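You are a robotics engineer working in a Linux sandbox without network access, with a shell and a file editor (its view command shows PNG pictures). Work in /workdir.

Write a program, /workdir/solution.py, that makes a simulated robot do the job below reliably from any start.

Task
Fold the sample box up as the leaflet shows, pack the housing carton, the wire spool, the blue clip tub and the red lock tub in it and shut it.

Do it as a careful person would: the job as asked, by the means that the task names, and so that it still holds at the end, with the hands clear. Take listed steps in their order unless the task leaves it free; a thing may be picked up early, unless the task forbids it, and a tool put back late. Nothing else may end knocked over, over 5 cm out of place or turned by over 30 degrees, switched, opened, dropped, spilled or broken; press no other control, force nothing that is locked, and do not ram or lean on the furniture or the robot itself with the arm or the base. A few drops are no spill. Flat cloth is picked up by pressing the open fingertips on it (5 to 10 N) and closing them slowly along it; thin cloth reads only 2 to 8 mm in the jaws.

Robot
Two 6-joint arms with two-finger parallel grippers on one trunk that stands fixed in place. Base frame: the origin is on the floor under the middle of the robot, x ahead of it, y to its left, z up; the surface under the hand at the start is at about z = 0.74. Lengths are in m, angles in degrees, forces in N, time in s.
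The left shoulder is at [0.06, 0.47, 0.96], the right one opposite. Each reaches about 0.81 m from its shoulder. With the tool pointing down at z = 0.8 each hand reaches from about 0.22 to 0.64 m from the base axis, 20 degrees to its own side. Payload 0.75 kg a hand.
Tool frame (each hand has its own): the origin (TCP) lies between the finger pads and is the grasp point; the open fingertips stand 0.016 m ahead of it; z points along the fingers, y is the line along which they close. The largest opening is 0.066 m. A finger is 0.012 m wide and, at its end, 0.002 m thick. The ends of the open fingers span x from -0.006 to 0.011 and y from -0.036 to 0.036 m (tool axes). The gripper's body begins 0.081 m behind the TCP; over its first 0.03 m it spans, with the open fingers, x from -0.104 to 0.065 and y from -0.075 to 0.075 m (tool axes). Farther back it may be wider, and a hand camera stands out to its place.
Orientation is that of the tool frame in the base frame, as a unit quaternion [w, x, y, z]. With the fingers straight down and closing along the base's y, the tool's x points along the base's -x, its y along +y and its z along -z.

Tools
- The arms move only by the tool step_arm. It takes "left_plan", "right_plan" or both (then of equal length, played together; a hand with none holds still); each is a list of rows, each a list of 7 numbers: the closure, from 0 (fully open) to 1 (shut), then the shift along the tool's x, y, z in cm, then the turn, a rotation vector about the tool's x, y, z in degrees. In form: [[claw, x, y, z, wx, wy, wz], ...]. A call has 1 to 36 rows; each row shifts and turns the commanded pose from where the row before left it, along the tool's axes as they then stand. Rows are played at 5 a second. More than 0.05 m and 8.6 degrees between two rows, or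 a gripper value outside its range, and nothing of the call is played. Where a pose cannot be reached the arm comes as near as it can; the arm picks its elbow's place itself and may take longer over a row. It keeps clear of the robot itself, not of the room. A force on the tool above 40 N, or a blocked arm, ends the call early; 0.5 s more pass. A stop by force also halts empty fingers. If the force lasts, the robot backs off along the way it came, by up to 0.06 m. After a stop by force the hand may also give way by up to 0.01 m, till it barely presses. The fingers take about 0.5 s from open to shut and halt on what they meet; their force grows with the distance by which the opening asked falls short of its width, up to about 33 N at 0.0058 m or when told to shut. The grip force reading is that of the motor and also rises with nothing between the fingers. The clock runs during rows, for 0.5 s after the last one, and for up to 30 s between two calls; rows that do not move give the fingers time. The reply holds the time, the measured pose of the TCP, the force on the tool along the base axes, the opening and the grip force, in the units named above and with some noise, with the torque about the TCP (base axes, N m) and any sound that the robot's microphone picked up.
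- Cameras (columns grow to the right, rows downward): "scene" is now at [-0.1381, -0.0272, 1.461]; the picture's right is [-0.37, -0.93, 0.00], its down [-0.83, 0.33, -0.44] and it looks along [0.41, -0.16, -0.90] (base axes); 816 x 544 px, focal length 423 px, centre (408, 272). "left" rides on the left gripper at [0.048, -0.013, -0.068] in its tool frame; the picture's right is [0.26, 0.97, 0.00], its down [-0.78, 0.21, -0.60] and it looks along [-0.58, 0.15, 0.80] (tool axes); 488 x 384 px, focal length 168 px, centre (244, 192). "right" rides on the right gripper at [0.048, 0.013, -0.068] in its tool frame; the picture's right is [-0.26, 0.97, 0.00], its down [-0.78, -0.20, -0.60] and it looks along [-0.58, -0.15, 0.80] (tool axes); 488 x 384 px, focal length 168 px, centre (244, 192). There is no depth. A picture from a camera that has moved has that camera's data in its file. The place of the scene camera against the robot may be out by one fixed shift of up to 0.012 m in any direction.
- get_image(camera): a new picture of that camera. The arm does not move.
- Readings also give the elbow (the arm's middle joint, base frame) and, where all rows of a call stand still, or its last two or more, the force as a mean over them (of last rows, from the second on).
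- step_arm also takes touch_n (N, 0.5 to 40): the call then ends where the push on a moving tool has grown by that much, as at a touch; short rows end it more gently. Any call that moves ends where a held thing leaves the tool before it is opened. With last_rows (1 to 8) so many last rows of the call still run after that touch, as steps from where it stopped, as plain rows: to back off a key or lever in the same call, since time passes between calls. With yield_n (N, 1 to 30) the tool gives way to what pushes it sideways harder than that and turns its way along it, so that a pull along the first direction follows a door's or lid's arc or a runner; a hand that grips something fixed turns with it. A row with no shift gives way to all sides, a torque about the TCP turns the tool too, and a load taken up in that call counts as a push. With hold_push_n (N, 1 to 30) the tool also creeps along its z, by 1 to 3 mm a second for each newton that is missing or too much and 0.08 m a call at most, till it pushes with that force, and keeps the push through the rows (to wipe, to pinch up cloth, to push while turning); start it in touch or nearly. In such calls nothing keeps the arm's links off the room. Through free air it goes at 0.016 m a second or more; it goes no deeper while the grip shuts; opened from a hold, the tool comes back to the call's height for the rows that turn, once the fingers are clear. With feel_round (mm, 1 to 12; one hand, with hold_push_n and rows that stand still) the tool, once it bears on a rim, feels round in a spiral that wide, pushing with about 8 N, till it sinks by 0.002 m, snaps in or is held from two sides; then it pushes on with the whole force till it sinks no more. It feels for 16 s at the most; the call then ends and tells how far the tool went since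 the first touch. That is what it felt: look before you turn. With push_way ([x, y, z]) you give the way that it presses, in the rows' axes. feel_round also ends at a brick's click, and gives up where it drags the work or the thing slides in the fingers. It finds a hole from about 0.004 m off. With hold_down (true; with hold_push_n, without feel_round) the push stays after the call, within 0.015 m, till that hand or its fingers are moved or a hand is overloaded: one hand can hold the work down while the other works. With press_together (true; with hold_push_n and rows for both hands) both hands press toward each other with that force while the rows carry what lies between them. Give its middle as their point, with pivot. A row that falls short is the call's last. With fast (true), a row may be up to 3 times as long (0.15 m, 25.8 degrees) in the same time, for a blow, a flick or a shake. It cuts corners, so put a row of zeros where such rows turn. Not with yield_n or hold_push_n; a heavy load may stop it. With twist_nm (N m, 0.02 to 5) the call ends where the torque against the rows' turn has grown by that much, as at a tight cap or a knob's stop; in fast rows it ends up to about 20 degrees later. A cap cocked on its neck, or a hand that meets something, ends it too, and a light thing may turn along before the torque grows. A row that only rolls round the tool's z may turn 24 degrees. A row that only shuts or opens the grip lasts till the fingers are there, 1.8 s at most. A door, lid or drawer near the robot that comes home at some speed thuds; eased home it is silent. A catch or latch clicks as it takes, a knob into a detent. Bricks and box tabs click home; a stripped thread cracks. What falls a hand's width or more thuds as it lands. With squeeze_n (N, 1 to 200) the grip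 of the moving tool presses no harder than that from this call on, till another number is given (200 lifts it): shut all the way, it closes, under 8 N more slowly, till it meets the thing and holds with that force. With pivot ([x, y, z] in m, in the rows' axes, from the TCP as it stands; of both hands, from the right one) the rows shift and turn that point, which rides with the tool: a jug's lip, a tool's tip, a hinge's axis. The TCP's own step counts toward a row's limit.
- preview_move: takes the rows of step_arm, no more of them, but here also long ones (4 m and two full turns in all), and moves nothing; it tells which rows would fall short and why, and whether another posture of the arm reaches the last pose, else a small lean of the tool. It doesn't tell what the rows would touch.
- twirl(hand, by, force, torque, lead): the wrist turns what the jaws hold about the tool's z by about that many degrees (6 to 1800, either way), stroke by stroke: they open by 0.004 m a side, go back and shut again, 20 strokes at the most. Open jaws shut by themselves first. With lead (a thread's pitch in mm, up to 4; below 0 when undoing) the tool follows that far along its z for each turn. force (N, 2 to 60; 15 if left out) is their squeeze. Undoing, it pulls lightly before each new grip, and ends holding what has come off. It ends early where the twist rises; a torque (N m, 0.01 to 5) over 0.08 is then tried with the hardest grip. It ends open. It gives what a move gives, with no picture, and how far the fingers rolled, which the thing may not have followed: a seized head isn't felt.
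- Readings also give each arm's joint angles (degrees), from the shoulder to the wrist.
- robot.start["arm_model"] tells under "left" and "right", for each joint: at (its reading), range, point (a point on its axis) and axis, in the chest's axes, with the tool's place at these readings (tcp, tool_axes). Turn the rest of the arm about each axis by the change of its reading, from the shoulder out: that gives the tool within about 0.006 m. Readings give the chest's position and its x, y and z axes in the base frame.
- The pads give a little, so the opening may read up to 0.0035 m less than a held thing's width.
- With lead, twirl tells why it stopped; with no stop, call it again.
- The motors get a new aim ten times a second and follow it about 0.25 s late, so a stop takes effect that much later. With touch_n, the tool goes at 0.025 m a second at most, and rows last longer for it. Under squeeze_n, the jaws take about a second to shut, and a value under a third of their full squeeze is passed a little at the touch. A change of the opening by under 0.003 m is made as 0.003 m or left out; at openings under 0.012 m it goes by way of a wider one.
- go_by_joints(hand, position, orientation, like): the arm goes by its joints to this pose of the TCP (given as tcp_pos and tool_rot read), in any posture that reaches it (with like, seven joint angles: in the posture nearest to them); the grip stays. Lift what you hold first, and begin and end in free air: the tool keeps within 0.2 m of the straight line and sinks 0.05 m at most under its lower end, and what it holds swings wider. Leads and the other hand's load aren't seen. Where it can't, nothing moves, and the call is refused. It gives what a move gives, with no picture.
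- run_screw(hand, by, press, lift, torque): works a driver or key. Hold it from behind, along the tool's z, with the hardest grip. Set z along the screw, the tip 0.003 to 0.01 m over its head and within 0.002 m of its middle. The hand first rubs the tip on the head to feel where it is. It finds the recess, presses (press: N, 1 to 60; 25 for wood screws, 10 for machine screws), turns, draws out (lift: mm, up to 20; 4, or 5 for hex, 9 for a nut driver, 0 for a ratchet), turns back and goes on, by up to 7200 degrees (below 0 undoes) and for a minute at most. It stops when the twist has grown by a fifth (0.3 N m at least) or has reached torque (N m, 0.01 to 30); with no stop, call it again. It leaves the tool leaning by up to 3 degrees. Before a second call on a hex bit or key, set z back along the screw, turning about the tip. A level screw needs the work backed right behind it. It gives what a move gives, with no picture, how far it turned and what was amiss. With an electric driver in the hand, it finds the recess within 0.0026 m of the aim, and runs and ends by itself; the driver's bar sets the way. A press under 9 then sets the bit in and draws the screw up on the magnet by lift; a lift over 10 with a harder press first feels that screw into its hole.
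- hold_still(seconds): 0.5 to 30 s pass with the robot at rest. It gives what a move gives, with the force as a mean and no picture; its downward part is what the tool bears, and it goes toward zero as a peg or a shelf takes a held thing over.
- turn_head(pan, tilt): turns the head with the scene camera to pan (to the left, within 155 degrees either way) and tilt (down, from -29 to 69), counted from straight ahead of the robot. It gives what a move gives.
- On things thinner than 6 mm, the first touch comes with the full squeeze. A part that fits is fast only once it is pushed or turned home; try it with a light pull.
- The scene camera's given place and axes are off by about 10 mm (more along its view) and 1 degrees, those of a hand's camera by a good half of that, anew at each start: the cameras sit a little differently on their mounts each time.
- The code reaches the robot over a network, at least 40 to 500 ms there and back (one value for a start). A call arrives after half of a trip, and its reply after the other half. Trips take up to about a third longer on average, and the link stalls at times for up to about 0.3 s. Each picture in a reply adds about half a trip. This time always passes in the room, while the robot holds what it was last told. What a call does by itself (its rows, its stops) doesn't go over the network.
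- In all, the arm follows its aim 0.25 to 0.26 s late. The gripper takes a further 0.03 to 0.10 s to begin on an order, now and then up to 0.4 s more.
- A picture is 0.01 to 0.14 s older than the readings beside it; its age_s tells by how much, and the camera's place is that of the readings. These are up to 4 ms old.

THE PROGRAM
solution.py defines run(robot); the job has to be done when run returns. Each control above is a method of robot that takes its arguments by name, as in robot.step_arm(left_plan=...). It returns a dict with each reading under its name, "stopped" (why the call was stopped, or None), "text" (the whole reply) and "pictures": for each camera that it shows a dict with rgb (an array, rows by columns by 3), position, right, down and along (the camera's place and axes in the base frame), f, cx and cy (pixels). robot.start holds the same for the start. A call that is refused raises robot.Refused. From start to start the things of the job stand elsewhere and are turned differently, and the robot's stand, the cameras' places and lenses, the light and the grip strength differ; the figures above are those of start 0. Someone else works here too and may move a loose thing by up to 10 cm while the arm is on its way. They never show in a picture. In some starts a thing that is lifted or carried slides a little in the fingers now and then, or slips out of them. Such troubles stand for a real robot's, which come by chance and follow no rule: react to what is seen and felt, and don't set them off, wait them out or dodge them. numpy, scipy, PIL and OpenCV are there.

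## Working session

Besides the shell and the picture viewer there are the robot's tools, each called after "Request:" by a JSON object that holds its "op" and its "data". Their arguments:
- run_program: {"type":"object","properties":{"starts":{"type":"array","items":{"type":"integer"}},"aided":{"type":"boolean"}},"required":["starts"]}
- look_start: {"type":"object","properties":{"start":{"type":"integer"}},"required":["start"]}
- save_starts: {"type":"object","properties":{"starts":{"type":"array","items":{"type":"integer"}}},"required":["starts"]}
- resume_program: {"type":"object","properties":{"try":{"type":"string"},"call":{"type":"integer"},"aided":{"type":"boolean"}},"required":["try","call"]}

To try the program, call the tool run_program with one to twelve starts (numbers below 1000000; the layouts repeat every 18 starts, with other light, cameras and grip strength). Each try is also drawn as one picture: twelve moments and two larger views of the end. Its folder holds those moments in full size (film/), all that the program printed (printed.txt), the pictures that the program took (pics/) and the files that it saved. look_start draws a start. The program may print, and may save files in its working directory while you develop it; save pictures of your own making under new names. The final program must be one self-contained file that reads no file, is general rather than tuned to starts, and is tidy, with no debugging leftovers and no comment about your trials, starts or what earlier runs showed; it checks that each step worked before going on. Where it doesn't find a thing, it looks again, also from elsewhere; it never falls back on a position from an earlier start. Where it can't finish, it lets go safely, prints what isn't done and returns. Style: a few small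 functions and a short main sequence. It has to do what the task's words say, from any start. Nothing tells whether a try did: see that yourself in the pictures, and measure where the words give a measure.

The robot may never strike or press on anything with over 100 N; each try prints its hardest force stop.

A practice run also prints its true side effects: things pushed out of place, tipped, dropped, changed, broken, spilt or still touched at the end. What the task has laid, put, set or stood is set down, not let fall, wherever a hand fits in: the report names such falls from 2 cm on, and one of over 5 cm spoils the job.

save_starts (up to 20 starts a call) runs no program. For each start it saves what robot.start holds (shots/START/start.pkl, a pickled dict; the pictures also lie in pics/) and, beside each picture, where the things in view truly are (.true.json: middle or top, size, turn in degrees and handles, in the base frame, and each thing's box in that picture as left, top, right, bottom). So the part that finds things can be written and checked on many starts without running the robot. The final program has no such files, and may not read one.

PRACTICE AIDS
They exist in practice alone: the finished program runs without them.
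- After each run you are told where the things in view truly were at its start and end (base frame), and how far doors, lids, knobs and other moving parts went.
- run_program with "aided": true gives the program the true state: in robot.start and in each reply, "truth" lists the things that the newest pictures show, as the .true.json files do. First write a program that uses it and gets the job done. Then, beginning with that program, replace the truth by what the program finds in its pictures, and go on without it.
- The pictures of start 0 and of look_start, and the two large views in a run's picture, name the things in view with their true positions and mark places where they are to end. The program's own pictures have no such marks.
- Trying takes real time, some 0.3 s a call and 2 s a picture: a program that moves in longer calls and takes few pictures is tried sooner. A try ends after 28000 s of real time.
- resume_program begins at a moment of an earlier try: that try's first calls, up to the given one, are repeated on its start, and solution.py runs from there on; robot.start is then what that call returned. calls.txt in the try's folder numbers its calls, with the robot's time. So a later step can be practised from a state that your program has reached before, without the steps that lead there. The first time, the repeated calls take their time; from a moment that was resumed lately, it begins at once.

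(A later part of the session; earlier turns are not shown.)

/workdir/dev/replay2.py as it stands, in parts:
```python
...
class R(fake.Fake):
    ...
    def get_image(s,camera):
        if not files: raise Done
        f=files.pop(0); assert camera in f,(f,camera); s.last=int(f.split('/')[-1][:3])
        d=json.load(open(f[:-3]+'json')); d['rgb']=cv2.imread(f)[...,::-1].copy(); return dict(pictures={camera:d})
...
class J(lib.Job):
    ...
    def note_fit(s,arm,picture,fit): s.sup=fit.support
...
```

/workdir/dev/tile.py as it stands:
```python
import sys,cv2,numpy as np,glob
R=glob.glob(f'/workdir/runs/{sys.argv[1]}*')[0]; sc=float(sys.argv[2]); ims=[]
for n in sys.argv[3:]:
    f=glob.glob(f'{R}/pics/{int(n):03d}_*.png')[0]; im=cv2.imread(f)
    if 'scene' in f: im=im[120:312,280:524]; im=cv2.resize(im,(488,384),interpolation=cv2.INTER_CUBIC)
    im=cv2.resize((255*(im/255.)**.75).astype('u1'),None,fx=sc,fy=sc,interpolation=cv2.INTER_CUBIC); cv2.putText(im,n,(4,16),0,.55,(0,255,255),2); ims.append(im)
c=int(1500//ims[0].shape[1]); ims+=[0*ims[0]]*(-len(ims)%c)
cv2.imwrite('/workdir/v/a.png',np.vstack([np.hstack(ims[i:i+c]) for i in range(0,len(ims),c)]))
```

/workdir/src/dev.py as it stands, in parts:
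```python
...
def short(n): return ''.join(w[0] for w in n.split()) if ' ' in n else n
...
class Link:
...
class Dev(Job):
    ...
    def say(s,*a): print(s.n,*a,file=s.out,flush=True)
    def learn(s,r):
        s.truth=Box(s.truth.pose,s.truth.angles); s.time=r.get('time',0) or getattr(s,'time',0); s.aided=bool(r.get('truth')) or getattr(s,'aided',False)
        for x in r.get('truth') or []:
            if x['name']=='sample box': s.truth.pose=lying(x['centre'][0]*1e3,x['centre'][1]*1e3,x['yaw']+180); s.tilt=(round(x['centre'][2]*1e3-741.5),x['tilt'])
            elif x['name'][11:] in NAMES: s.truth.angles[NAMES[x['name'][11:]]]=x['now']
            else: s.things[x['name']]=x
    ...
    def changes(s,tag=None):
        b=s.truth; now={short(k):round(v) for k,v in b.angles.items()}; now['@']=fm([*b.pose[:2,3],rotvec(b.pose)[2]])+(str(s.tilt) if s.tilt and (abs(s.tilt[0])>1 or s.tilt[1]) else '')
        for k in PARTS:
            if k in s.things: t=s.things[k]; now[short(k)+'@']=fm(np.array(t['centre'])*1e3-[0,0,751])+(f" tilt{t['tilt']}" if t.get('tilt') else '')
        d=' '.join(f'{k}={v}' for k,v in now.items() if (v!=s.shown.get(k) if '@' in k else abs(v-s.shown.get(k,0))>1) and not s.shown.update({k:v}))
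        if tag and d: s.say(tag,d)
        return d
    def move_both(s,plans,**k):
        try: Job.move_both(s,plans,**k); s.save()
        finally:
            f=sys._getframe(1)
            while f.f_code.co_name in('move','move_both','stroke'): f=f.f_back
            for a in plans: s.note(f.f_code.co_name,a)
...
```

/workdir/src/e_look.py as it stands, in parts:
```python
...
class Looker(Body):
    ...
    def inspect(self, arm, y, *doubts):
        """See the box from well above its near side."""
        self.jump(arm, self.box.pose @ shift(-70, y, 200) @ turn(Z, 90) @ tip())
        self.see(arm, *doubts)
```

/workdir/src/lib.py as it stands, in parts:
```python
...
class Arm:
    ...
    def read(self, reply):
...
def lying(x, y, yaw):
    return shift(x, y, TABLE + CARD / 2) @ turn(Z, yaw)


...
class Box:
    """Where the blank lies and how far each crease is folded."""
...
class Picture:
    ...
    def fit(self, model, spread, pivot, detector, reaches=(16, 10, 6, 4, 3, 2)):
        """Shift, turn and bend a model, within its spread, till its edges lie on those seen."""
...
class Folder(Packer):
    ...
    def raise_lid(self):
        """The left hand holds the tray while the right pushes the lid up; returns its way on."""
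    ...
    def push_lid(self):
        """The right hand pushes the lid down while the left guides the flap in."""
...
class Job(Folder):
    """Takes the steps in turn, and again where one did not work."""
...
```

```bash
cd /workdir && python3 dev/tile.py 090_start2510 1.5 384 396 400 412 468 472; cat dev/replay2.py; cat src/dev.py | head -100
```

```text
# replays an unaided try on its pictures and prints the fits: replay2.py RUN START FIRSTPIC [lostpics...]
import sys,glob,json,pickle,numpy as np,cv2,traceback
sys.path.insert(0,'/workdir/dev'); sys.path.insert(0,'/workdir/src'); sys.dont_write_bytecode=True
import fake,lib
run,n,first=sys.argv[1],int(sys.argv[2]),int(sys.argv[3]); lost=set(map(int,sys.argv[4:]))
files=[f for f in sorted(glob.glob(f'/workdir/runs/{run}/pics/*.png')) if '/000_' not in f]
class Done(Exception): pass
class R(fake.Fake):
    last=0
    def check(s): pass
    @property
    def width(s):
        fr=[f for f,_ in traceback.walk_stack(sys._getframe()) if f.f_code.co_name in('pick','move_part')]
        if fr: return 2e-3*lib.PARTS[fr[0].f_locals['name']][0][1]
        return 0. if s.last in lost else .003
    def get_image(s,camera):
        if not files: raise Done
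        f=files.pop(0); assert camera in f,(f,camera); s.last=int(f.split('/')[-1][:3])
        d=json.load(open(f[:-3]+'json')); d['rgb']=cv2.imread(f)[...,::-1].copy(); return dict(pictures={camera:d})
short=lambda n:''.join(w[0] for w in n.split()) if ' ' in n else n
saved={}
class J(lib.Job):
    def glance(s,arm,*doubts,**k):
        fl=[f for f,_ in traceback.walk_stack(sys._getframe()) if f.f_code.co_name=='flip']
        if fl: doubts=[lib.maybe(fl[0].f_locals['name'],8,14,20,26,32,40)]
        before=s.box; ok=lib.Job.glance(s,arm,*doubts,**k)
        if r.last>=first:
            saved[r.last]=(s.pic,before,doubts,k,arm.pose,s.box)
            print(r.last,[f.name for f in traceback.extract_stack()][-2:-5:-1],ok,f'{s.sup:.2f}',s.box.pose[:3,3].round(1),lib.rotvec(s.box.pose).round(1),{short(k):round(v) for k,v in s.box.angles.items() if abs(v)>1})
        return ok
    def picture(s,arm):
        if files and arm.name in files[0]:
            d=json.load(open(files[0][:-3]+'json'))
            for _ in range(8): arm.joints=arm.refine(arm.joints,lib.camera_pose(d)@lib.inv(arm.given_mount))
        s.pic=lib.Job.picture(s,arm); return s.pic
    def note_fit(s,arm,picture,fit): s.sup=fit.support
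r=R(n); job=J(r,r.start)
try:
    for i,st in enumerate(lib.steps(job)): job.attempt(*st[1:])
except (Done,lib.Trouble,AssertionError) as e: print('end',repr(e))
for a in job.arms: print(a.name,np.degrees(a.offset).round(1),lib.twist_of(a.mount@lib.inv(a.given_mount),a.mount[:3,3]).round(1))
pickle.dump(saved,open(f'/tmp/saved_{n}.pkl','wb'))
job.robot=None; job.brightest={}; job.pic=None; job.__class__=lib.Job; pickle.dump(job,open(f'/workdir/dev/job_{n}.pkl','wb'))
from lib import *
import lib,pickle,sys,os,shutil,glob,traceback,time
NAMES={'right side':'near side','left side':'far side','right front ear':'near front ear','left front ear':'far front ear','right back ear':'near back ear','left back ear':'far back ear','front wall':'front','wall top':'top','inner wall':'inner','back wall':'back','lid':'lid','lid flap':'flap','left lid wing':'far wing','right lid wing':'near wing'}
np.set_printoptions(suppress=True,precision=1,linewidth=200)
def short(n): return ''.join(w[0] for w in n.split()) if ' ' in n else n
fm=lambda v,d=0:','.join(f'{x:.{d}f}' for x in v)
class Link:
    def __init__(s,robot,owner): s.r,s.o,s.Refused=robot,owner,robot.Refused
    def __getattr__(s,k):
        def f(**a):
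            s.o.n+=1; r=getattr(s.r,k)(**a); s.o.learn(r); return r
        return f
class Dev(Job):
    def __init__(s,robot,resume=None):
        s.out=open('out.txt','w'); s.states={}; shutil.copy('/workdir/src/lib.py','lib_copy.txt'); s.scores=[]
        if resume:
            best=None
            for f in glob.glob(f'/workdir/runs/{resume}*/state.pkl'):
                S=pickle.load(open(f,'rb')); t=min(S,key=lambda t:abs(t-robot.start['time'])); e=abs(t-robot.start['time'])
                if best is None or e<best[0]: best=e,S,t
            _,S,t=best; s.states={k:v for k,v in S.items() if k<=t}
            vars(s).update(pickle.loads(S[t])); s.robot=Link(robot,s); s.clicks=getattr(s,'clicks',0); s.shunned=getattr(s,'shunned',[]); s.creased=getattr(s,'creased',set()); s.headroom=getattr(s,'headroom',np.full(PLAN.shape[:2],99,'f4')); s.say('resumed at',t,robot.start['time']); s.shown={}; s.learn(robot.start)
            if 'left_tcp_pos' in robot.start:
                for a in s.arms: a.read(robot.start)
        else:
            s.truth=Box(lying(0,0,0)); s.tilt=0; s.shown={}; s.n=0; s.things={}; s.stage=0; s.learn(robot.start); Job.__init__(s,Link(robot,s),robot.start)
    def say(s,*a): print(s.n,*a,file=s.out,flush=True)
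    def learn(s,r):
        s.truth=Box(s.truth.pose,s.truth.angles); s.time=r.get('time',0) or getattr(s,'time',0); s.aided=bool(r.get('truth')) or getattr(s,'aided',False)
        for x in r.get('truth') or []:
            if x['name']=='sample box': s.truth.pose=lying(x['centre'][0]*1e3,x['centre'][1]*1e3,x['yaw']+180); s.tilt=(round(x['centre'][2]*1e3-741.5),x['tilt'])
            elif x['name'][11:] in NAMES: s.truth.angles[NAMES[x['name'][11:]]]=x['now']
            else: s.things[x['name']]=x
    def save(s):
        s.states[s.time]=pickle.dumps({k:v for k,v in vars(s).items() if k not in('out','states','robot','brightest','table')}|{'brightest':{}}|({'table':s.table} if hasattr(s,'table') else {}))
    def flush(s): pickle.dump(s.states,open('state.pkl','wb'))
    def jump(s,a,p):
        try: Job.jump(s,a,p); s.save()
        finally: s.changes('jump '+a.name[0])
    def changes(s,tag=None):
        b=s.truth; now={short(k):round(v) for k,v in b.angles.items()}; now['@']=fm([*b.pose[:2,3],rotvec(b.pose)[2]])+(str(s.tilt) if s.tilt and (abs(s.tilt[0])>1 or s.tilt[1]) else '')
        for k in PARTS:
            if k in s.things: t=s.things[k]; now[short(k)+'@']=fm(np.array(t['centre'])*1e3-[0,0,751])+(f" tilt{t['tilt']}" if t.get('tilt') else '')
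        d=' '.join(f'{k}={v}' for k,v in now.items() if (v!=s.shown.get(k) if '@' in k else abs(v-s.shown.get(k,0))>1) and not s.shown.update({k:v}))
        if tag and d: s.say(tag,d)
        return d
    def move_both(s,plans,**k):
        try: Job.move_both(s,plans,**k); s.save()
        finally:
            f=sys._getframe(1)
            while f.f_code.co_name in('move','move_both','stroke'): f=f.f_back
            for a in plans: s.note(f.f_code.co_name,a)
    def picture(s,arm):
        p=Job.picture(s,arm); os.makedirs('d',exist_ok=True); pickle.dump(dict(pose=p.pose,tool=arm.pose,gains=s.gains[arm.name],box=s.box,truth=s.truth,tilt=s.tilt,gap=arm.opening,things=s.things,parts=s.parts),open(f'd/{s.n:03d}_{arm.name}.pkl','wb')); return p
    def note_fit(s,arm,picture,fit):
        m=fit.model; who=arm.name[0] if arm else 'scene'
        if not isinstance(m,Box): s.say('fingers',f's{fit.support:.2f}',fm(twist_of(m.pose),1))
        elif s.aided:
            d=inv(s.truth.pose)@m.pose; s.say('fit',who,f's{fit.support:.2f}',fm(d[:3,3],1),fm(rotvec(d),1),*[f'{short(k)}={v:.0f}/{s.truth.angles[k]:.0f}' for k,v in m.angles.items() if abs(v-s.truth.angles[k])>4])
        else: s.say('fit',who,f's{fit.support:.2f}',fm([*m.pose[:3,3],rotvec(m.pose)[2]]),*[f'{short(k)}={v:.0f}' for k,v in m.angles.items() if v>2])
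    def note_part(s,name,pose):
        t=s.things.get(name); s.say('part',short(name),f's{SC[-1]:.2f}',None if pose is None else fm(pose[:2,3]-(np.array(t['centre'][:2])*1e3 if t else 0),1),f"y{(rotvec(pose)[2]-t['yaw']+90)%180-90:.0f}" if t and pose is not None and 'carton' in name else '')
    def pick(s,arm,name,goal,leans):
        s.say('pick',arm.name[0],short(name),fm(s.parts[name][:2,3]),'->',fm(goal[:2,3])); p,h=Job.pick(s,arm,name,goal,leans); s.say('lean',fm(np.degrees(np.arcsin(h[:2,2])))); return p,h
    def note(s,tag,a):
        Bi=inv(s.truth.pose if s.aided else s.box.pose); p=apply(Bi@a.pose,(3.4,0,16)); e=p-apply(Bi@a.aim,(3.4,0,16))
        ex=[l for l in s.reply['text'].split('\n') if any(w in l for w in('sound','click','thud','hear','stopped in','out of reach'))]
        r=Bi[:3,:3]@rotvec(a.pose@inv(a.aim))
        s.say(tag[:8],a.name[0],fm(p),'e',fm(e),*(['r',fm(r)] if np.abs(r).max()>1.5 else []),f'g{a.opening:.0f}/{a.grip:.0f} F{np.linalg.norm(s.reply[a.name+"_contact_force"]):.0f}',s.changes(),*[x[:200] if 'reach' in x else x[:70] for x in ex])
    def let_go(s): s.say('LET GO'); Job.let_go(s)
    def go(s,until=99,tries=4):
        S=steps(s)
        def loud(*a):
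            tb=traceback.extract_tb(sys.exc_info()[2]); s.say('TROUBLE',*a[1:],'<'.join(f.name for f in tb[::-1][1:5])); print(s.n,S[s.stage][0],':',*a[1:]); s.troubles+=1
            if s.troubles>=tries: raise SystemError('enough')
        lib.print=loud; s.troubles=0
        try:
            while s.stage<min(until,len(S)):
                s.say('=====',s.stage,S[s.stage][0],round(s.time)); s.save(); s.attempt(*S[s.stage][1:]); s.stage+=1; s.flush()
                if s.stage in(1,5):
                    for a in s.arms: s.say(a.name,np.degrees(a.offset),twist_of(a.mount@inv(a.given_mount),a.mount[:3,3]))
                if s.stage==2: s.say('stations',*[fm(b.pose[:2,3]) for b in s.stations])
            s.let_go(); s.park(); print('done',s.stage,round(s.time))
        except (Trouble,SystemError) as e: print('failed',s.stage,e)
        finally: s.flush(); s.changes('end')
SC=[0]
def match_part(*a,f=lib.match_part):
    r=f(*a); SC.append(r[0]); return r
lib.match_part=match_part
def run(robot): Dev(robot).go(tries=3)
```

```bash
cd /workdir && sed -n '300,346p' runs/090_start2510/calls.txt | cut -c1-120 | tr '\n' ';'; cat src/b_arm.py
```

```text
300 670.1 s go_by_joints;301 671.5 s step_arm;302 671.6 s get_image;303 674.2 s step_arm;304 677.0 s step_arm;305 682.7 s step_arm;306 684.6 s step_arm;307 687.6 s step_arm;308 687.8 s get_image;309 689.7 s go_by_joints;310 690.5 s step_arm;311 690.7 s get_image;312 693.1 s step_arm;313 695.3 s step_arm;314 701.0 s step_arm;315 702.9 s step_arm;316 706.1 s step_arm;317 706.3 s get_image;318 708.2 s go_by_joints;319 709.0 s step_arm;320 709.2 s get_image;321 711.6 s step_arm;322 713.8 s step_arm;323 720.9 s step_arm;324 722.8 s step_arm;325 726.0 s step_arm;326 726.2 s get_image;327 727.9 s go_by_joints;328 728.7 s step_arm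;329 728.9 s get_image;330 731.2 s step_arm;331 733.5 s step_arm;332 739.1 s step_arm;333 741.0 s step_arm;334 744.3 s step_arm;335 744.4 s get_image;336 746.6 s go_by_joints;337 746.8 s get_image;338 750.0 s go_by_joints;339 750.1 s get_image;340 752.4 s go_by_joints;341 755.4 s step_arm;342 757.4 s go_by_joints;343 765.4 s step_arm;344 768.2 s step_arm;345 770.1 s step_arm;346 772.0 s step_arm;
# ---------------------------------------------------------------- arms

# A leg of a hand's move: its pose, opening and push at the end (N; downward or a vector), the
# least number of rows, the most mm in a row, and where across the jaws the push acts.
Step = namedtuple("Step", "pose gap push rows pace on", defaults=(None, None, None, 1, 20.0, 0.0))
JOINTS = [0, 1, 3, 4, 5, 6]
ELBOW_UP = np.radians([50, 25, 75, 0, 70, 0])
STIFFNESS = 1e3 * np.array([55, 265, 227, 12, 37, 12])
HAND = list(product((-104, 65), (-75, 75), (-81, -111)))


class Arm:
    """One arm; its commands allow for joint offsets, sag, friction and the wanted push."""

    def __init__(self, name, start):
        model, chest = start["arm_model"][name], np.array(start["chest position"])
        self.name = name
        self.zero = np.radians(model["at"])[JOINTS]
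        self.limits = np.radians(model["range"])[JOINTS]
        self.points = 1e3 * (np.array(model["point"])[JOINTS] + chest)
        self.axes = unit(np.array(model["axis"])[JOINTS])
        axes = Rotation.from_matrix(np.transpose(model["tool_axes"])).as_matrix()
        self.home = pose_of(axes, 1e3 * (model["tcp"] + chest))
        self.shoulder = self.points[0]
        self.offset = np.zeros(6)
        self.read(start)
        self.given_mount = self.mount = inv(self.reading) @ camera_pose(start["pictures"][name])
        self.gap, self.way_back = self.opening, []
        self.settle(self.reading, self.joints)

    def read(self, reply):
        w, x, y, z = reply[self.name + "_tool_rot"]
        rot = Rotation.from_quat([x, y, z, w]).as_matrix()
        self.reading = pose_of(rot, 1e3 * np.array(reply[self.name + "_tcp_pos"]))
        self.joints = self.refine(np.radians(reply[self.name + "_joint angles"])[JOINTS],
                                  self.reading)
        self.opening = 1e3 * reply[self.name + "_opening"]
        self.grip = reply[self.name + "_grasp_force"]
        self.force = np.linalg.norm(reply[self.name + "_contact_force"])

    def settle(self, command, joints):
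        self.command, self.wanted, self.heading = command, joints, np.zeros(6)
        self.aim, self.wrench = self.forward(joints + self.offset)[0], np.zeros(6)

    def forward(self, joints):
        """The tool's pose and Jacobian at these joint angles."""
        pose, points, axes = np.eye(4), [], []
        for point, axis, angle in zip(self.points, self.axes, np.degrees(joints - self.zero)):
            points.append(apply(pose, point))
            axes.append(pose[:3, :3] @ axis)
            rot = turn(axis, angle)[:3, :3]
            pose = pose @ pose_of(rot, point - rot @ point)
        pose = pose @ self.home
        return pose, np.c_[np.cross(axes, pose[:3, 3] - points), axes].T

    def refine(self, joints, pose, damping=1e-4):
        """One Newton step of the joints towards this pose."""
        weights = np.repeat([1e-3, 1], 3)
        now, jac = self.forward(joints)
        error = weights * np.r_[pose[:3, 3] - now[:3, 3], np.radians(rotvec(pose @ inv(now)))]
        jac = weights[:, None] * jac
        change = np.linalg.solve(jac.T @ jac + damping * np.eye(6), jac.T @ error)
        return joints + change / max(1, np.abs(change).max() / 0.3)

    def inverse(self, pose, near=None):
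        """Joint readings at which the tool truly has this pose."""
        joints = (ELBOW_UP if near is None else near) + self.offset
        for _ in range(60):
            joints, before = self.refine(joints, pose, 1e-6), joints
            if np.abs(joints - before).max() < 1e-4:
                break
        miss = np.linalg.norm(self.forward(joints)[0][:3, 3] - pose[:3, 3])
        joints = joints - self.offset
        if near is None:
            joints = (joints + np.pi) % (2 * np.pi) - np.pi
        allowed = (self.limits[:, 0] < joints) & (joints < self.limits[:, 1])
        need(miss < 0.1 and allowed.all(), f"the {self.name} hand cannot reach its place")
        return joints

    def margin(self, path):
        """How far (degrees) the joints stay from their limits along a path of poses."""
        joints, least = None, np.inf
        try:
            for pose in path:
                x, _, z = apply(pose, HAND).T
                need(((x > 178) | (z > 848)).all(), "the robot's platform is in the way")
                joints = self.inverse(pose, joints)
                least = min(least, np.abs(joints[:, None] - self.limits).min())
        except Trouble:
            return -1.0
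        return np.degrees(least)

    def easiest(self, paths):
        return max(paths, key=lambda key: self.margin(paths[key]))

    @property
    def pose(self):
        return self.forward(self.joints + self.offset)[0]

    def command_for(self, joints, heading=0.0, wrench=(0,) * 6):
        """The pose to command so that the soft joints come to rest at these readings."""
        jac = self.forward(joints)[1]
        lever = -jac[2] / 1e3
        sag = np.array([0, 2.7, 0.9, 2.6, 1.8, 0]) * lever
        friction = np.array([0.18, 0.25 + 1.7 * abs(lever[1]), 0.48, 0.18, 0.28, 0.24])
        lead = np.radians(friction * heading - sag) + jac.T @ wrench / STIFFNESS
        return self.forward(joints + lead)[0]

    def row(self, pose, gap, wrench):
        joints = self.inverse(pose, self.wanted)
        self.heading = np.clip(self.heading + np.degrees(joints - self.wanted) / 0.06, -1, 1)
        command = self.command_for(joints, self.heading, wrench)
        change = inv(self.command) @ command
        change = blend(np.eye(4), change, 1 / max(1, strides(change, 48, 8.4)))
        self.command, self.wanted = self.command @ change, joints
        closure = 1.0 if gap < 10 else max(0.0, 1 - gap / OPEN)
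        return [float(v) for v in (closure, *change[:3, 3] / 10, *rotvec(change))]

    def rows(self, steps):
        """The rows of step_arm that take the hand through these steps."""
        rows = []
        for step in steps:
            pose = self.aim if step.pose is None else step.pose
            gap = self.gap if step.gap is None else step.gap
            wrench = self.wrench
            if step.push is not None:
                force = -step.push * Z if np.isscalar(step.push) else np.array(step.push)
                wrench = np.r_[force, np.cross(pose[:3, :3] @ (3.4, step.on, 16), force)]
            count = int(np.ceil(max(step.rows, strides(inv(self.aim) @ pose, step.pace, 6.01))))
            for t in np.arange(1, count + 1) / count:
                rows.append(self.row(blend(self.aim, pose, t), self.gap + t * (gap - self.gap),
                                     self.wrench + t * (wrench - self.wrench)))
            self.aim, self.gap, self.wrench = pose, gap, wrench
        return rows


class Body:
    """Both arms and the link to the robot."""

    def __init__(self, robot, start):
        self.robot, self.clicks = robot, 0
        self.arms = self.left, self.right = Arm("left", start), Arm("right", start)

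    def take(self, reply, moved):
        """Take in a reply; after a stop both arms are commanded to where they stand."""
        self.reply = reply
        self.clicks += reply["text"].count("click")
        for arm in self.arms:
            arm.read(reply)
        if reply["stopped"]:
            for arm in self.arms:
                arm.command = arm.command_for(arm.joints)
            for arm in moved:
                arm.settle(arm.command, arm.joints)
                arm.gap = arm.opening
            raise Trouble(reply["stopped"])
        if "out of reach" in reply["text"]:
            for arm in moved:
                need(strides(inv(arm.aim) @ arm.pose, 12, 8) < 1, f"the {arm.name} hand fell short")

    def jump(self, arm, pose):
        """Go through free air by the joints; this also pins down the commanded pose."""
        joints = arm.inverse(pose)
        command = arm.command_for(joints)
        x, y, z, w = Rotation.from_matrix(command[:3, :3]).as_quat().tolist()
        try:
            reply = self.robot.go_by_joints(
                hand=arm.name, position=(command[:3, 3] / 1e3).tolist(), orientation=[w, x, y, z],
                like=np.degrees(np.insert(joints, 2, 0)).tolist())
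        except self.robot.Refused as refusal:
            raise Trouble(str(refusal)) from None
        arm.settle(command, joints)
        self.take(reply, [arm])

    def move(self, arm, *steps, **options):
        self.move_both({arm: steps}, **options)

    def move_both(self, plans, **options):
        """Play each arm's steps; nothing moves unless all of them can be reached."""
        before = {arm: dict(vars(arm)) for arm in plans}
        try:
            plans = {arm: arm.rows(steps) for arm, steps in plans.items()}
        except Trouble:
            for arm in plans:
                vars(arm).update(before[arm])
            raise
        count = max(map(len, plans.values()))
        for rows in plans.values():
            rows += [rows[-1][:1] + [0.0] * 6] * (count - len(rows))
        for i in range(0, count, 36):
            part = {arm.name + "_plan": rows[i:i + 36] for arm, rows in plans.items()}
            self.take(self.robot.step_arm(**part, **options), plans)

    def stroke(self, arm, step, helper):
        """A step in which the card may slide out of the fingers while the helper holds the box."""
        for _ in range(4):
            try:
                return self.move(arm, step)
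            except Trouble as trouble:
                need("left the tool" in str(trouble), str(trouble))
                self.move(helper, Step(rows=2))

    def release(self, arm, gap=24):
        arm.way_back = []
        self.move(arm, Step(gap=gap, push=0, rows=3), Step(arm.aim @ shift(z=-60)),
                  Step(gap=60, rows=2))

    def park(self, *arms):
        for arm in arms or self.arms:
            spot = shift(230, 420 * np.sign(arm.shoulder[1]), 1060) @ turn(Z, 90) @ tip()
            if strides(inv(arm.aim) @ spot, 50, 20) > 1:
                self.jump(arm, spot)

    def let_go(self):
        """Set down what is held up, open the hands and lift them clear."""
        for arm in sorted(self.arms, key=lambda arm: (len(arm.way_back), -arm.pose[2, 3])):
            if arm.way_back and arm.opening > 1:
                arm.gap = 0
                with suppress(Trouble):
                    self.move(arm, *[Step(pose, pace=10) for pose in arm.way_back])
            if arm.pose[2, 3] < TABLE + 220:
                with suppress(Trouble):
                    if arm.opening > 1:
                        self.release(arm, np.clip(arm.opening + 14, 24, OPEN))
                with suppress(Trouble):
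                    self.move(arm, Step(push=0), Step(shift(z=90) @ arm.aim), squeeze_n=200)
```

View /workdir/v/a.png

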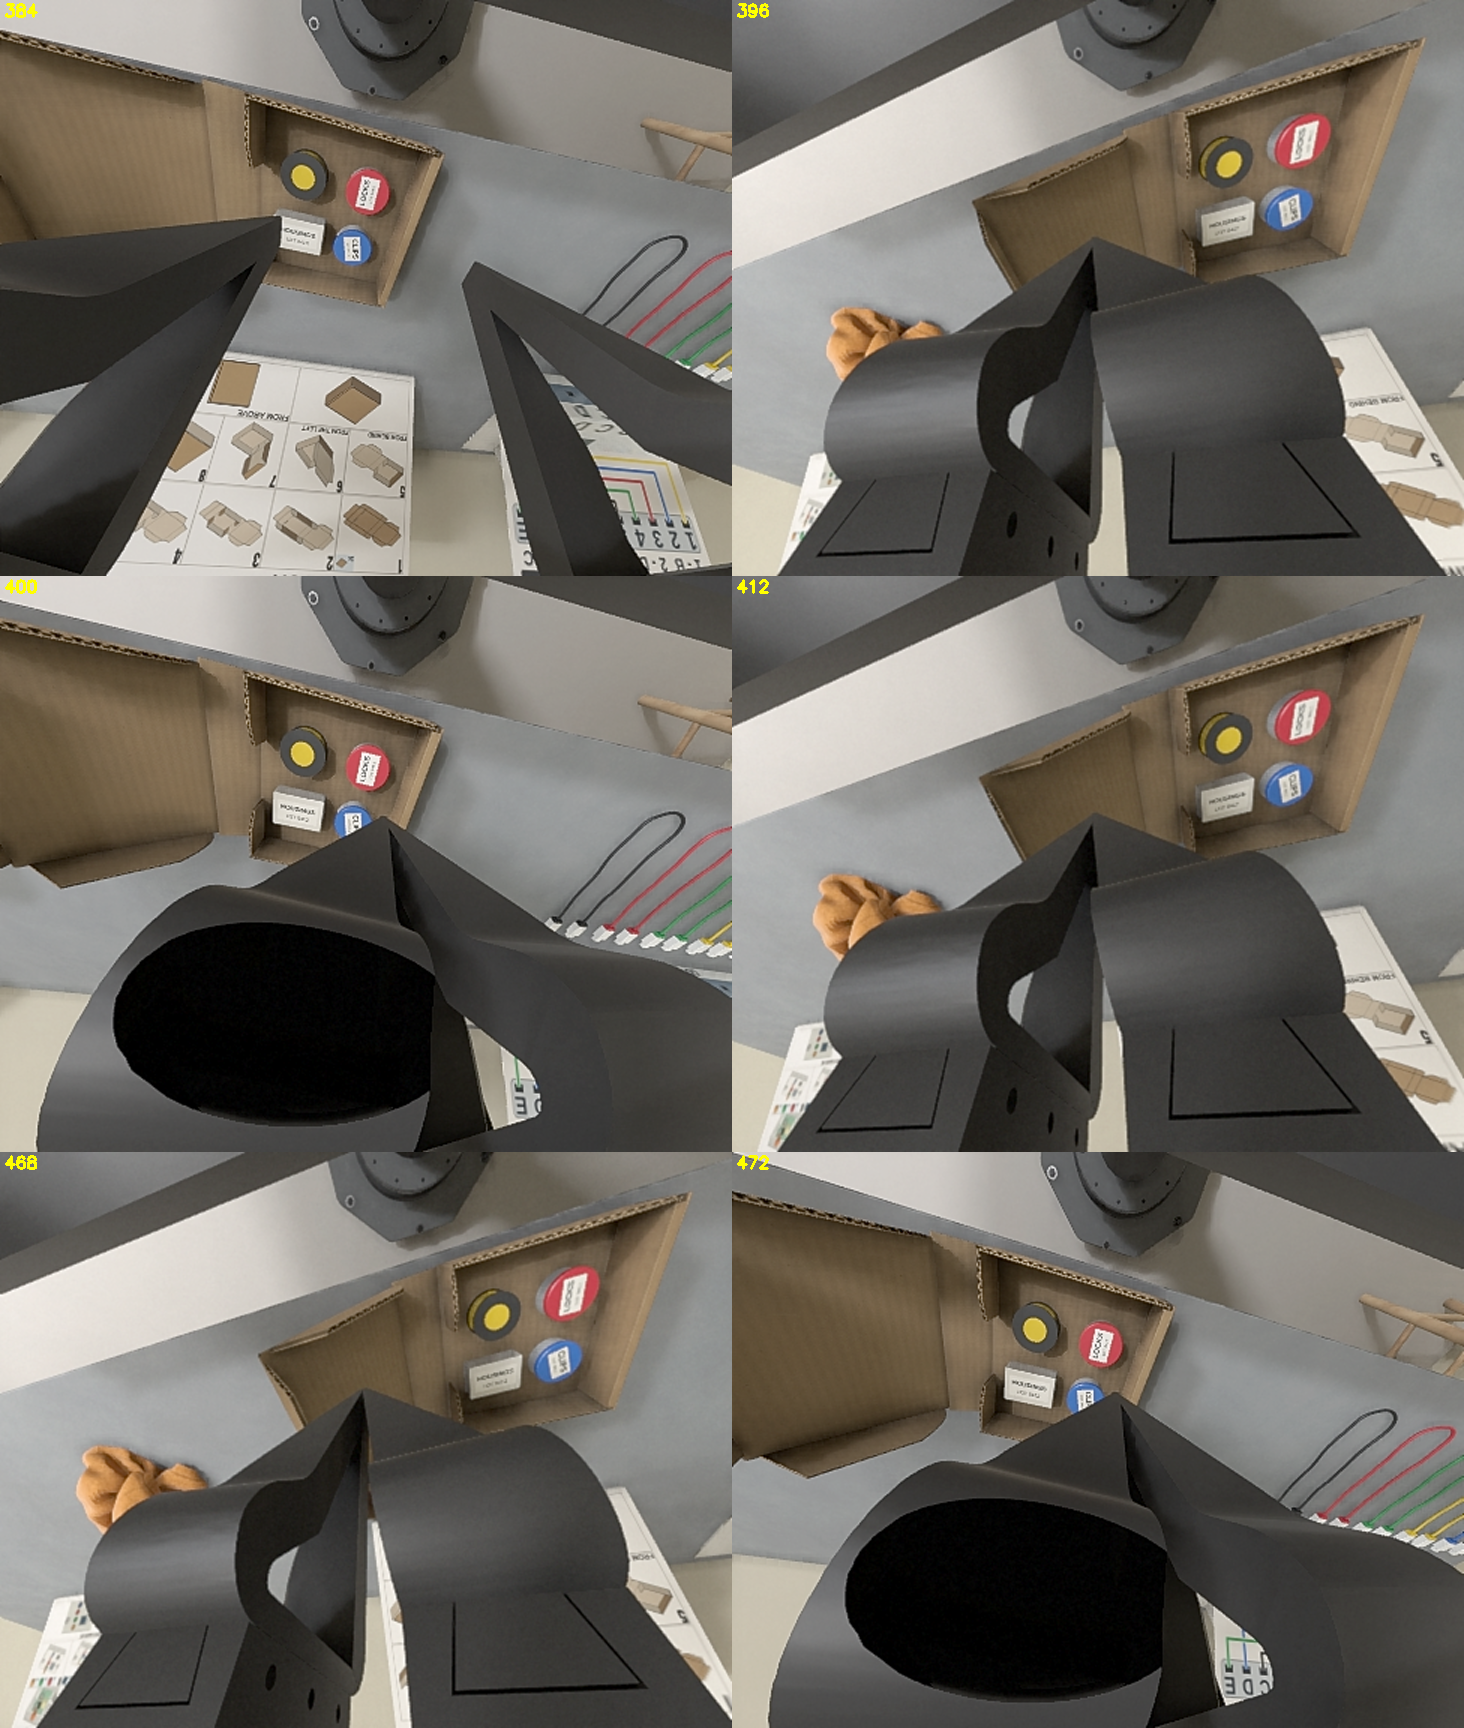

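```bash
cd /workdir && (time python3 dev/replay2.py 090_start2510 2510 250) 2>&1 | tail -40
```

```text
Trouble: the inner wall did not come down
end AssertionError(('/workdir/runs/090_start2510/pics/270_left.png', 'scene'))
left [-0.9 -0.  -0.3  2.6  1.5  2.8] [-4.6 -3.5  7.3 -0.1 -0.  -0.1]
right [-1.2 -0.5  0.9  3.9 -0.6 -4.2] [-1.8 -0.2 -0.9  0.4  0.7  0.2]

real	0m52.252s
user	0m51.924s
sys	0m0.247s
```

```bash
cd /workdir && cat dev/fake.py | head -60; sed -i "s/^r=R(n); job=J/_need=lib.need\nlib.need=lambda ok,msg: None if msg in('the inner wall did not come down','the tabs did not click home') else _need(ok,msg)\nr=R(n); job=J/" dev/replay2.py; (time python3 dev/replay2.py 090_start2510 2510 250) 2>&1 | tail -40 | cut -c1-260
```

```text
import sys,pickle,json,numpy as np,runpy,os
sys.path.insert(0,'/workdir/dev'); sys.path.insert(0,'/workdir/src'); sys.dont_write_bytecode=True
from kin import *
import lib
HB=[((-104,-75,-150),(65,75,-81)),((-8,-20,-81),(16,20,16)),((-40,-40,-240),(40,40,-150)),((40,-36,-95),(68,36,-52))]
def grid(a,b): return np.stack(np.meshgrid(*[np.linspace(u,v,9) for u,v in zip(a,b)]),-1).reshape(-1,3)
HP=np.r_[grid(*HB[0]),grid(*HB[1]),grid(*HB[2]),grid(*HB[3])]; NB=729
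HT=np.r_[grid((-35,-75,-150),(35,75,-81)),grid((-104,-30,-150),(0,30,-81)),grid((-8,-45,-81),(16,45,-20)),grid((40,-42,-95),(68,16,-52))]
def box_d(p,a,b):
    e=np.maximum(a-p,p-b); return (np.linalg.norm(np.maximum(e,0),axis=1)+np.minimum(e.max(1),0)).min()
class Fake:
    """kinematics only; pictures are flat renderings of the program's own idea of the box"""
    class Refused(Exception): pass
    def __init__(s,n):
        s.start=pickle.load(open(f'/workdir/shots/{n}/start.pkl','rb')); d=json.load(open(f'/workdir/shots/{n}/pics/000_scene.true.json')); s.start['truth']=d if isinstance(d,list) else d['things']
        s.r=dict(s.start)|{'text':'','stopped':None}; s.K={h:Kin(s.start['arm_model'][h]) for h in ('left','right')}; s.t=0; s.lead=(900,900); s.near={}; s.Q={h:[] for h in s.K}
        s.mount={h:lib.inv(s.tool(h))@lib.camera_pose(s.start['pictures'][h]) for h in s.K}
    def tool(s,h): return lib.pose_of(qmat(s.r[h+'_tool_rot']),1e3*np.array(s.r[h+'_tcp_pos']))
    def put(s,h,p,R,like=None):
        q,e=s.K[h].ik(p,R,np.radians(like or s.r[h+'_joint angles'])[J6]); s.Q[h].append(np.degrees(q)); s.sum=getattr(s,'sum',0)+float(np.abs(q).sum()+s.r[h+'_opening']*10)
        s.r.update({h+'_tcp_pos':list(p),h+'_tool_rot':quat(R),h+'_joint angles':list(np.degrees(np.insert(q,2,0)))})
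    def check(s):
        f=sys._getframe(1)
        while f.f_code.co_name in('move','move_both','jump','f','step_arm','go_by_joints'): f=f.f_back
        T={h:s.tool(h) for h in s.K}; d={}
        for a,b in(('left','right'),('right','left')):
            p=lib.apply(T[a],HP); q=lib.apply(lib.inv(T[b]),p)
            d['hands']=min(d.get('hands',1e9),*[box_d(q,*B) for B in HB]); d['plat']=min(d.get('plat',1e9),box_d(p,(-500,-900,0),(175,900,845))); d['table']=min(d.get('table',1e9),p[:NB,2].min()-740); x,y=s.lead; d['tester']=min(d.get('tester',1e9),box_d(lib.apply(T[a],HT),(x+189,y-42,700),(x+289,y+430,820)))
        if os.environ.get('V') and d['plat']<-30: print(d,[(T[h][:3,3].round(),T[h][:3,2].round(2)) for h in T])
        for k,v in d.items():
            if v<(25 if k=="hands" else 20): key=(f.f_code.co_name,f.f_back.f_lineno,k); s.near[key]=min(s.near.get(key,1e9),round(v))
    def go_by_joints(s,hand,position,orientation,like=None): s.put(hand,np.array(position),qmat(orientation),like); s.t+=2; s.check(); return dict(s.r)
    def step_arm(s,left_plan=None,right_plan=None,**k):
        for i in range(len(left_plan or right_plan)):
            s.check()
            for h,row in [(h,pl[i]) for h,pl in (('left',left_plan),('right',right_plan)) if pl]:
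                assert np.linalg.norm(row[1:4])<=5 and np.linalg.norm(row[4:])<=8.6 and 0<=row[0]<=1,row
                R=qmat(s.r[h+'_tool_rot']); s.put(h,s.r[h+'_tcp_pos']+R@row[1:4]/100,R@rv(np.radians(row[4:]))); s.r[h+'_opening']=.066*(1-row[0]) if row[0]<1 else getattr(s,'width',.045)
        s.t+=len(left_plan or right_plan)*.2+.8; return dict(s.r)
    def get_image(s,camera):
        d=dict(s.start['pictures'][camera])
        if camera!='scene':
            C=s.tool(camera)@s.mount[camera]; d.update(position=C[:3,3]/1e3,right=C[:3,0],down=C[:3,1],along=C[:3,2])
            b=[x for x in s.r['truth'] if x['name']=='sample box'][0]; B=lib.Box(lib.lying(b['centre'][0]*1e3,b['centre'][1]*1e3,b['yaw']+180))
            v,u=np.mgrid[:384,:488]; ray=np.c_[(u.ravel()+.5-d['cx'])/d['f'],(v.ravel()+.5-d['cy'])/d['f'],np.ones(u.size)]
            m=B.covers(C[:3,3],lib.apply(C,ray*900)).any(0).reshape(384,488); d['rgb']=np.where(m[...,None],[140,113,82],[105,105,105]).astype('u1')
        return dict(pictures={camera:d},truth=s.r['truth'])
    def turn_head(s,**k): return dict(s.r)
    def hold_still(s,**k): return dict(s.r)
if __name__=='__main__':
    os.makedirs('/tmp/f',exist_ok=True); os.chdir('/tmp/f'); F=Fake(int(sys.argv[1]) if len(sys.argv)>1 else 17); runpy.run_path('/workdir/solution.py')['run'](F)
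    print('ok',round(F.t),'s',F.near)
    for h,Q in F.Q.items():
        if Q: print(h,np.min(Q,0).round(),np.max(Q,0).round())
270 ['see', 'inspect', 'fold_front'] True 0.85 [337.2 -30.1 741.1] [ 0.2  0.1 -2.5] {'fs': 84, 'ns': 85, 'ffe': 84, 'fbe': 90, 'nfe': 83, 'nbe': 90, 'front': 88, 'top': 85, 'inner': 95}
277 ['see', 'inspect', 'fold_lid'] True 0.89 [346.3 -29.5 741.9] [ 0.2 -0.  -3.8] {'fs': 88, 'ns': 90, 'ffe': 90, 'fbe': 90, 'nfe': 90, 'nbe': 90, 'front': 90, 'top': 90, 'inner': 90}
280 ['grasp', 'fold_lid', 'attempt'] True 0.68 [346.6 -30.1 741.6] [ 0.  -0.  -3.9] {'fs': 88, 'ns': 90, 'ffe': 90, 'fbe': 90, 'nfe': 90, 'nbe': 90, 'front': 90, 'top': 90, 'inner': 90}
Trouble: the left hand lost the card
end AssertionError(('/workdir/runs/090_start2510/pics/291_right.png', 'scene'))
left [-0.9 -0.  -0.3  2.6  1.5  2.8] [-4.6 -3.5  7.3 -0.1 -0.  -0.1]
right [-1.2 -0.5  0.9  3.9 -0.6 -4.2] [-1.8 -0.2 -0.9  0.4  0.7  0.2]

real	0m54.752s
user	0m54.533s
sys	0m0.265s
```

```bash
cd /workdir && python3 - <<'E'
p='dev/replay2.py'; s=open(p).read()
s=s.replace("        return 0. if s.last in lost else .003","        if [1 for f,_ in traceback.walk_stack(sys._getframe()) if f.f_code.co_name=='grasp' and f.f_locals['layers']==3]: return .008\n        return 0. if s.last in lost else .003")
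s=s.replace("    def note_fit(s,arm,picture,fit): s.sup=fit.support","    def note_fit(s,arm,picture,fit): s.sup=fit.support\n    def push_lid(s):\n        if 'STOP' in __import__('os').environ: raise Done\n        lib.Job.push_lid(s)")
open(p,'w').write(s)
E
(time STOP=1 python3 dev/replay2.py 090_start2510 2510 280) 2>&1 | tail -40 | cut -c1-290
```

```text
280 ['grasp', 'fold_lid', 'attempt'] True 0.68 [346.6 -30.1 741.6] [ 0.  -0.  -3.9] {'fs': 88, 'ns': 90, 'ffe': 90, 'fbe': 90, 'nfe': 90, 'nbe': 90, 'front': 90, 'top': 90, 'inner': 90}
291 ['see', 'inspect', 'see_lid'] True 0.89 [349.9 -24.4 740.6] [-0.   0.2 -2.7] {'fs': 87, 'ns': 88, 'ffe': 90, 'fbe': 90, 'nfe': 90, 'nbe': 90, 'front': 90, 'top': 90, 'inner': 90, 'back': 26, 'lid': 20}
295 ['grasp', 'fold_wing', 'fold_lid'] True 0.39 [349.1 -24.4 740.7] [-0.2  0.  -2.8] {'fs': 88, 'ns': 88, 'ffe': 90, 'fbe': 90, 'nfe': 90, 'nbe': 90, 'front': 90, 'top': 90, 'inner': 90, 'back': 26, 'lid': 20}
304 ['see', 'inspect', 'see_lid'] True 0.84 [349.  -25.7 741. ] [-0.   0.1 -2.1] {'fs': 88, 'ns': 89, 'ffe': 90, 'fbe': 90, 'nfe': 90, 'nbe': 88, 'front': 90, 'top': 90, 'inner': 90, 'back': 24, 'lid': 16, 'flap': -4, 'fw': 86}
309 ['see', 'inspect', 'see_lid'] True 0.93 [363.9 -26.3 741.1] [-0.   0.1  8.2] {'fs': 87, 'ns': 89, 'ffe': 90, 'fbe': 89, 'nfe': 90, 'nbe': 88, 'front': 90, 'top': 90, 'inner': 90, 'back': 23, 'lid': 17, 'flap': -5, 'fw': 87}
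312 ['grasp', 'fold_wing', 'fold_lid'] True 0.69 [361.4 -24.5 739.4] [-0.2  0.2  8.3] {'fs': 88, 'ns': 90, 'ffe': 90, 'fbe': 89, 'nfe': 90, 'nbe': 88, 'front': 90, 'top': 90, 'inner': 90, 'back': 23, 'lid': 17, 'flap': -5, 'fw': 87}
321 ['see', 'inspect', 'see_lid'] True 0.89 [364.2 -24.9 741.1] [-0.   0.   7.9] {'fs': 88, 'ns': 94, 'ffe': 90, 'fbe': 88, 'nfe': 90, 'nbe': 88, 'front': 91, 'top': 90, 'inner': 90, 'back': 24, 'lid': 15, 'flap': -6, 'fw': 87, 'nw': 89}
324 ['grasp', 'fold_flap', 'fold_lid'] True 0.64 [362.9 -22.5 742.4] [0.1 0.2 7.5] {'fs': 87, 'ns': 94, 'ffe': 90, 'fbe': 88, 'nfe': 90, 'nbe': 88, 'front': 91, 'top': 90, 'inner': 90, 'back': 24, 'lid': 15, 'flap': -6, 'fw': 88, 'nw': 88}
333 ['see', 'inspect', 'see_lid'] True 0.89 [362.8 -25.  741.2] [-0.   0.1  7.7] {'fs': 87, 'ns': 95, 'ffe': 90, 'fbe': 88, 'nfe': 90, 'nbe': 88, 'front': 91, 'top': 90, 'inner': 90, 'back': 14, 'lid': 7, 'flap': 69, 'fw': 88, 'nw': 88}
342 ['see', 'inspect', 'pack'] True 0.85 [347.2 -28.1 742. ] [-0.  -0.1 -3.6] {'fs': 86, 'ns': 94, 'ffe': 90, 'fbe': 88, 'nfe': 90, 'nbe': 88, 'front': 90, 'top': 90, 'inner': 90, 'back': 13, 'lid': 7, 'flap': 69, 'fw': 88, 'nw': 88}
384 ['see', 'inspect', 'shut'] True 0.86 [347.9 -27.8 741.7] [-0.  -0.  -3.7] {'fs': 86, 'ns': 94, 'ffe': 90, 'fbe': 88, 'nfe': 90, 'nbe': 88, 'front': 90, 'top': 90, 'inner': 90, 'back': 13, 'lid': 7, 'flap': 69, 'fw': 88, 'nw': 88}
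end Done()
left [-0.9 -0.  -0.3  2.6  1.5  2.8] [-4.6 -3.5  7.3 -0.1 -0.  -0.1]
right [-1.2 -0.5  0.9  3.9 -0.6 -4.2] [-1.8 -0.2 -0.9  0.4  0.7  0.2]

real	1m10.419s
user	1m9.976s
sys	0m0.283s
```

```bash
cd /workdir; ls runs | tail -24; for f in $(ls -d runs/08[7-9]*); do wc -l $f/solution.py; done; cat $(ls -d runs/089* | head -1)/solution.py | head -40; grep -n "^CARD\|^TABLE\|^OPEN" src/a_base.py; cat src/final.sh
```

```text
081_start818
081_start910
082_start1113
084_start1113
085_start1131
085_start1200
085_start1315
085_start1406
085_start1515
085_start1606
086_start1715
086_start1806
086_start1915
086_start2007
086_start2117
086_start2210
088_start2210
089_start2210
090_start2300
090_start2408
090_start2510
090_start2605
090_start2716
090_start2825
9 runs/088_start2210/solution.py
25 runs/089_start2210/solution.py
import sys, pickle
sys.dont_write_bytecode = True; sys.path.insert(0, '/workdir/src')
from lib import *
import lib
def run(robot):
    job = pickle.load(open('/workdir/dev/job_2210.pkl', 'rb')); job.robot = robot
    for a in job.arms:
        a.read(robot.start)
    job.right.settle(job.right.command_for(job.right.joints), job.right.joints)
    job.box = job.box.bent(**{'near back ear': 78}); job.sought = {'near back ear': [78]}; job.creased = set()
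    take, glance, T = job.take, job.glance, {}
    N = {'right side':'near side','left side':'far side','right front ear':'near front ear','left front ear':'far front ear','right back ear':'near back ear','left back ear':'far back ear'}
    def loud(reply, moved):
        T.update({N[x['name'][11:]]: x.get('now') for x in reply.get('truth') or [] if x['name'][11:] in N})
        take(reply, moved)
    def look(arm, *d, **k):
        ok = glance(arm, *d, **k); f = sys._getframe(1)
        if f.f_code.co_name == 'see': f = f.f_back
        print(f.f_code.co_name, ok, *[f"{''.join(w[0] for w in k.split())}={job.box.angles[k]:.0f}/{T.get(k, 0):.0f}" for k in N.values()])
        return ok
    job.take, job.glance = loud, look
    S = steps(job)
    job.recover(S[5][3:])
    for st in S[5:7]: job.attempt(*st[1:])
    job.let_go(); job.park()
15:TABLE = 740.0
16:CARD = 3.0
17:OPEN = 66.0
#!/bin/bash
# builds the self-contained program without the development hooks
cd /workdir/src; bash mk.sh; python3 - <<'P'
import re
s=open('lib.py').read()
s=re.sub(r'    def note_\w+\(self, \*a\):\n        pass\n\n','',s)
s=re.sub(r' *self\.note_\w+\(.*\)\n','',s)
assert 'note_' not in s
open('../solution.py','w').write(s); compile(s,'s','exec')
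P
```

```bash
cd /workdir && cat > dev/stub.py <<'E'
import sys, pickle
sys.dont_write_bytecode = True; sys.path.insert(0, '/workdir/src')
from dev import *
def load(robot, n, cls=Dev):
    job = pickle.load(open(f'/workdir/dev/job_{n}.pkl', 'rb'))
    d = cls.__new__(cls); vars(d).update(vars(job))
    d.out = open('out.txt', 'w'); d.states = {}; d.truth = Box(lying(0, 0, 0)); d.tilt = 0; d.shown = {}; d.n = 0; d.things = {}
    d.robot = Link(robot, d); d.learn(robot.start); d.save = lambda: None
    if 'left_tcp_pos' in robot.start:
        for a in d.arms: a.read(robot.start)
    return d
E
cat > solution.py <<'E'
import sys; sys.dont_write_bytecode = True; sys.path.insert(0, '/workdir/dev')
from stub import *
class D(Dev):
    def move(s, arm, *st, **k):
        if len(st) > 12:
            for i in range(0, len(st), 2): Dev.move_both(s, {arm: st[i:i + 2]}, **k)
        else: Dev.move_both(s, {arm: st}, **k)
def run(robot):
    d = load(robot, 2510, D)
    d.inspect(d.left, 20); d.changes('start'); d.say({short(k): round(v, 1) for k, v in d.truth.angles.items()})
    try: d.raise_lid()
    except Trouble as e: d.say('TROUBLE', e)
    d.say({short(k): round(v, 1) for k, v in d.truth.angles.items()})
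    robot.get_image(camera='scene'); robot.get_image(camera='left'); robot.get_image(camera='right')
E
echo ok
```

```text
ok
```

Request:
{"op": "resume_program", "data": {"try": "090_start2510", "call": 339, "aided": true}}

```text
start 2510: the program ran to its end; ended at 778 s after 22 calls; force stops 1, the hardest at 40 N; side effects: sample box front is still touched; sample box lid is still touched; picture: runs/092_start2510/film.png
truly, at the start (base frame, m): sample box middle [0.437, -0.083, 0.741], turned 156.0 degrees; housing carton middle [0.415, 0.233, 0.751], turned 115.0 degrees; sample box inside top [0.436, -0.085, 0.743], turned 156.0 degrees; wire spool middle [0.502, 0.177, 0.751], turned 65.0 degrees; blue clip tub middle [0.629, 0.251, 0.751], turned 84.0 degrees; red lock tub middle [0.579, 0.124, 0.751], turned -164.0 degrees; sample box right side middle [0.336, -0.039, 0.741], turned to 0.0 degrees (shut 90.0, open 0.0); sample box right back ear middle [0.294, -0.134, 0.741], turned to 0.0 degrees (shut 90.0, open 0.0); sample box right front ear middle [0.38, 0.06, 0.741], turned to -0.0 degrees (shut 90.0, open 0.0); sample box back wall middle [0.394, -0.179, 0.741], turned to -0.0 degrees (shut 90.0, open 0.0); sample box right lid wing middle [0.261, -0.233, 0.741], turned to 0.0 degrees (shut 90.0, open 0.0); sample box front wall middle [0.479, 0.013, 0.741], turned to -0.0 degrees (shut 90.0, open 0.0); sample box lid middle [0.354, -0.271, 0.741], turned to 0.0 degrees (shut 90.0, open 0.0); sample box wall top middle [0.49, 0.038, 0.741], turned to -0.0 degrees (shut 90.0, open 0.0); sample box inner wall middle [0.501, 0.062, 0.741], turned to 0.0 degrees (shut 90.0, open 0.0); sample box left side middle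 [0.538, -0.128, 0.741], turned to 0.0 degrees (shut 90.0, open 0.0)
truly, at the end (base frame, m): sample box middle [0.351, -0.028, 0.741], turned 177.0 degrees; housing carton middle [0.38, -0.063, 0.754], turned 88.0 degrees; sample box inside top [0.351, -0.029, 0.743], turned 177.0 degrees; wire spool middle [0.316, -0.06, 0.754], turned 7.0 degrees; blue clip tub middle [0.384, 0.0, 0.754], turned 12.0 degrees; red lock tub middle [0.319, 0.004, 0.754], turned 178.0 degrees; sample box wall top middle [0.355, 0.05, 0.789], turned to 89.2 degrees (shut 90.0, open 0.0); sample box front wall middle [0.355, 0.054, 0.765], turned to 90.5 degrees (shut 90.0, open 0.0); sample box inner wall middle [0.355, 0.047, 0.765], turned to 89.9 degrees (shut 90.0, open 0.0); sample box lid middle [0.348, -0.084, 0.846], turned to 61.7 degrees (shut 90.0, open 0.0); sample box lid flap middle [0.351, -0.02, 0.902], turned to 68.7 degrees (shut 90.0, open 0.0); sample box left lid wing middle [0.432, -0.072, 0.838], turned to 87.7 degrees (shut 90.0, open 0.0); sample box right lid wing middle [0.266, -0.063, 0.838], turned to 86.8 degrees (shut 90.0, open 0.0); sample box back wall middle [0.346, -0.119, 0.763], turned to 64.7 degrees (shut 90.0, open 0.0); sample box left side middle [0.438, -0.032, 0.765], turned to 89.2 degrees (shut 90.0, open 0.0); sample box right side middle [0.264, -0.023, 0.765], turned to 89.2 degrees (shut 90.0, open 0.0)
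truly, parts that move: sample box right side turns from 90 (shut) to 0 (open) degrees: 0 at the start, 0 to 146.8 on the way, 89.2 at the end; sample box right back ear turns from 90 (shut) to 0 (open) degrees: 0 at the start, -24.3 to 156.9 on the way, 89.2 at the end; sample box right front ear turns from 90 (shut) to 0 (open) degrees: -0 at the start, -23.9 to 144.4 on the way, 90 at the end; sample box back wall turns from 90 (shut) to 0 (open) degrees: -0 at the start, -3.8 to 64.7 on the way, 64.7 at the end; sample box right lid wing turns from 90 (shut) to 0 (open) degrees: 0 at the start, 0 to 147.7 on the way, 86.8 at the end; sample box front wall turns from 90 (shut) to 0 (open) degrees: -0 at the start, -3.7 to 90.9 on the way, 90.5 at the end; sample box lid turns from 90 (shut) to 0 (open) degrees: 0 at the start, -3.6 to 62.7 on the way, 61.7 at the end; sample box wall top turns from 90 (shut) to 0 (open) degrees: -0 at the start, -0.3 to 97.5 on the way, 89.2 at the end
```

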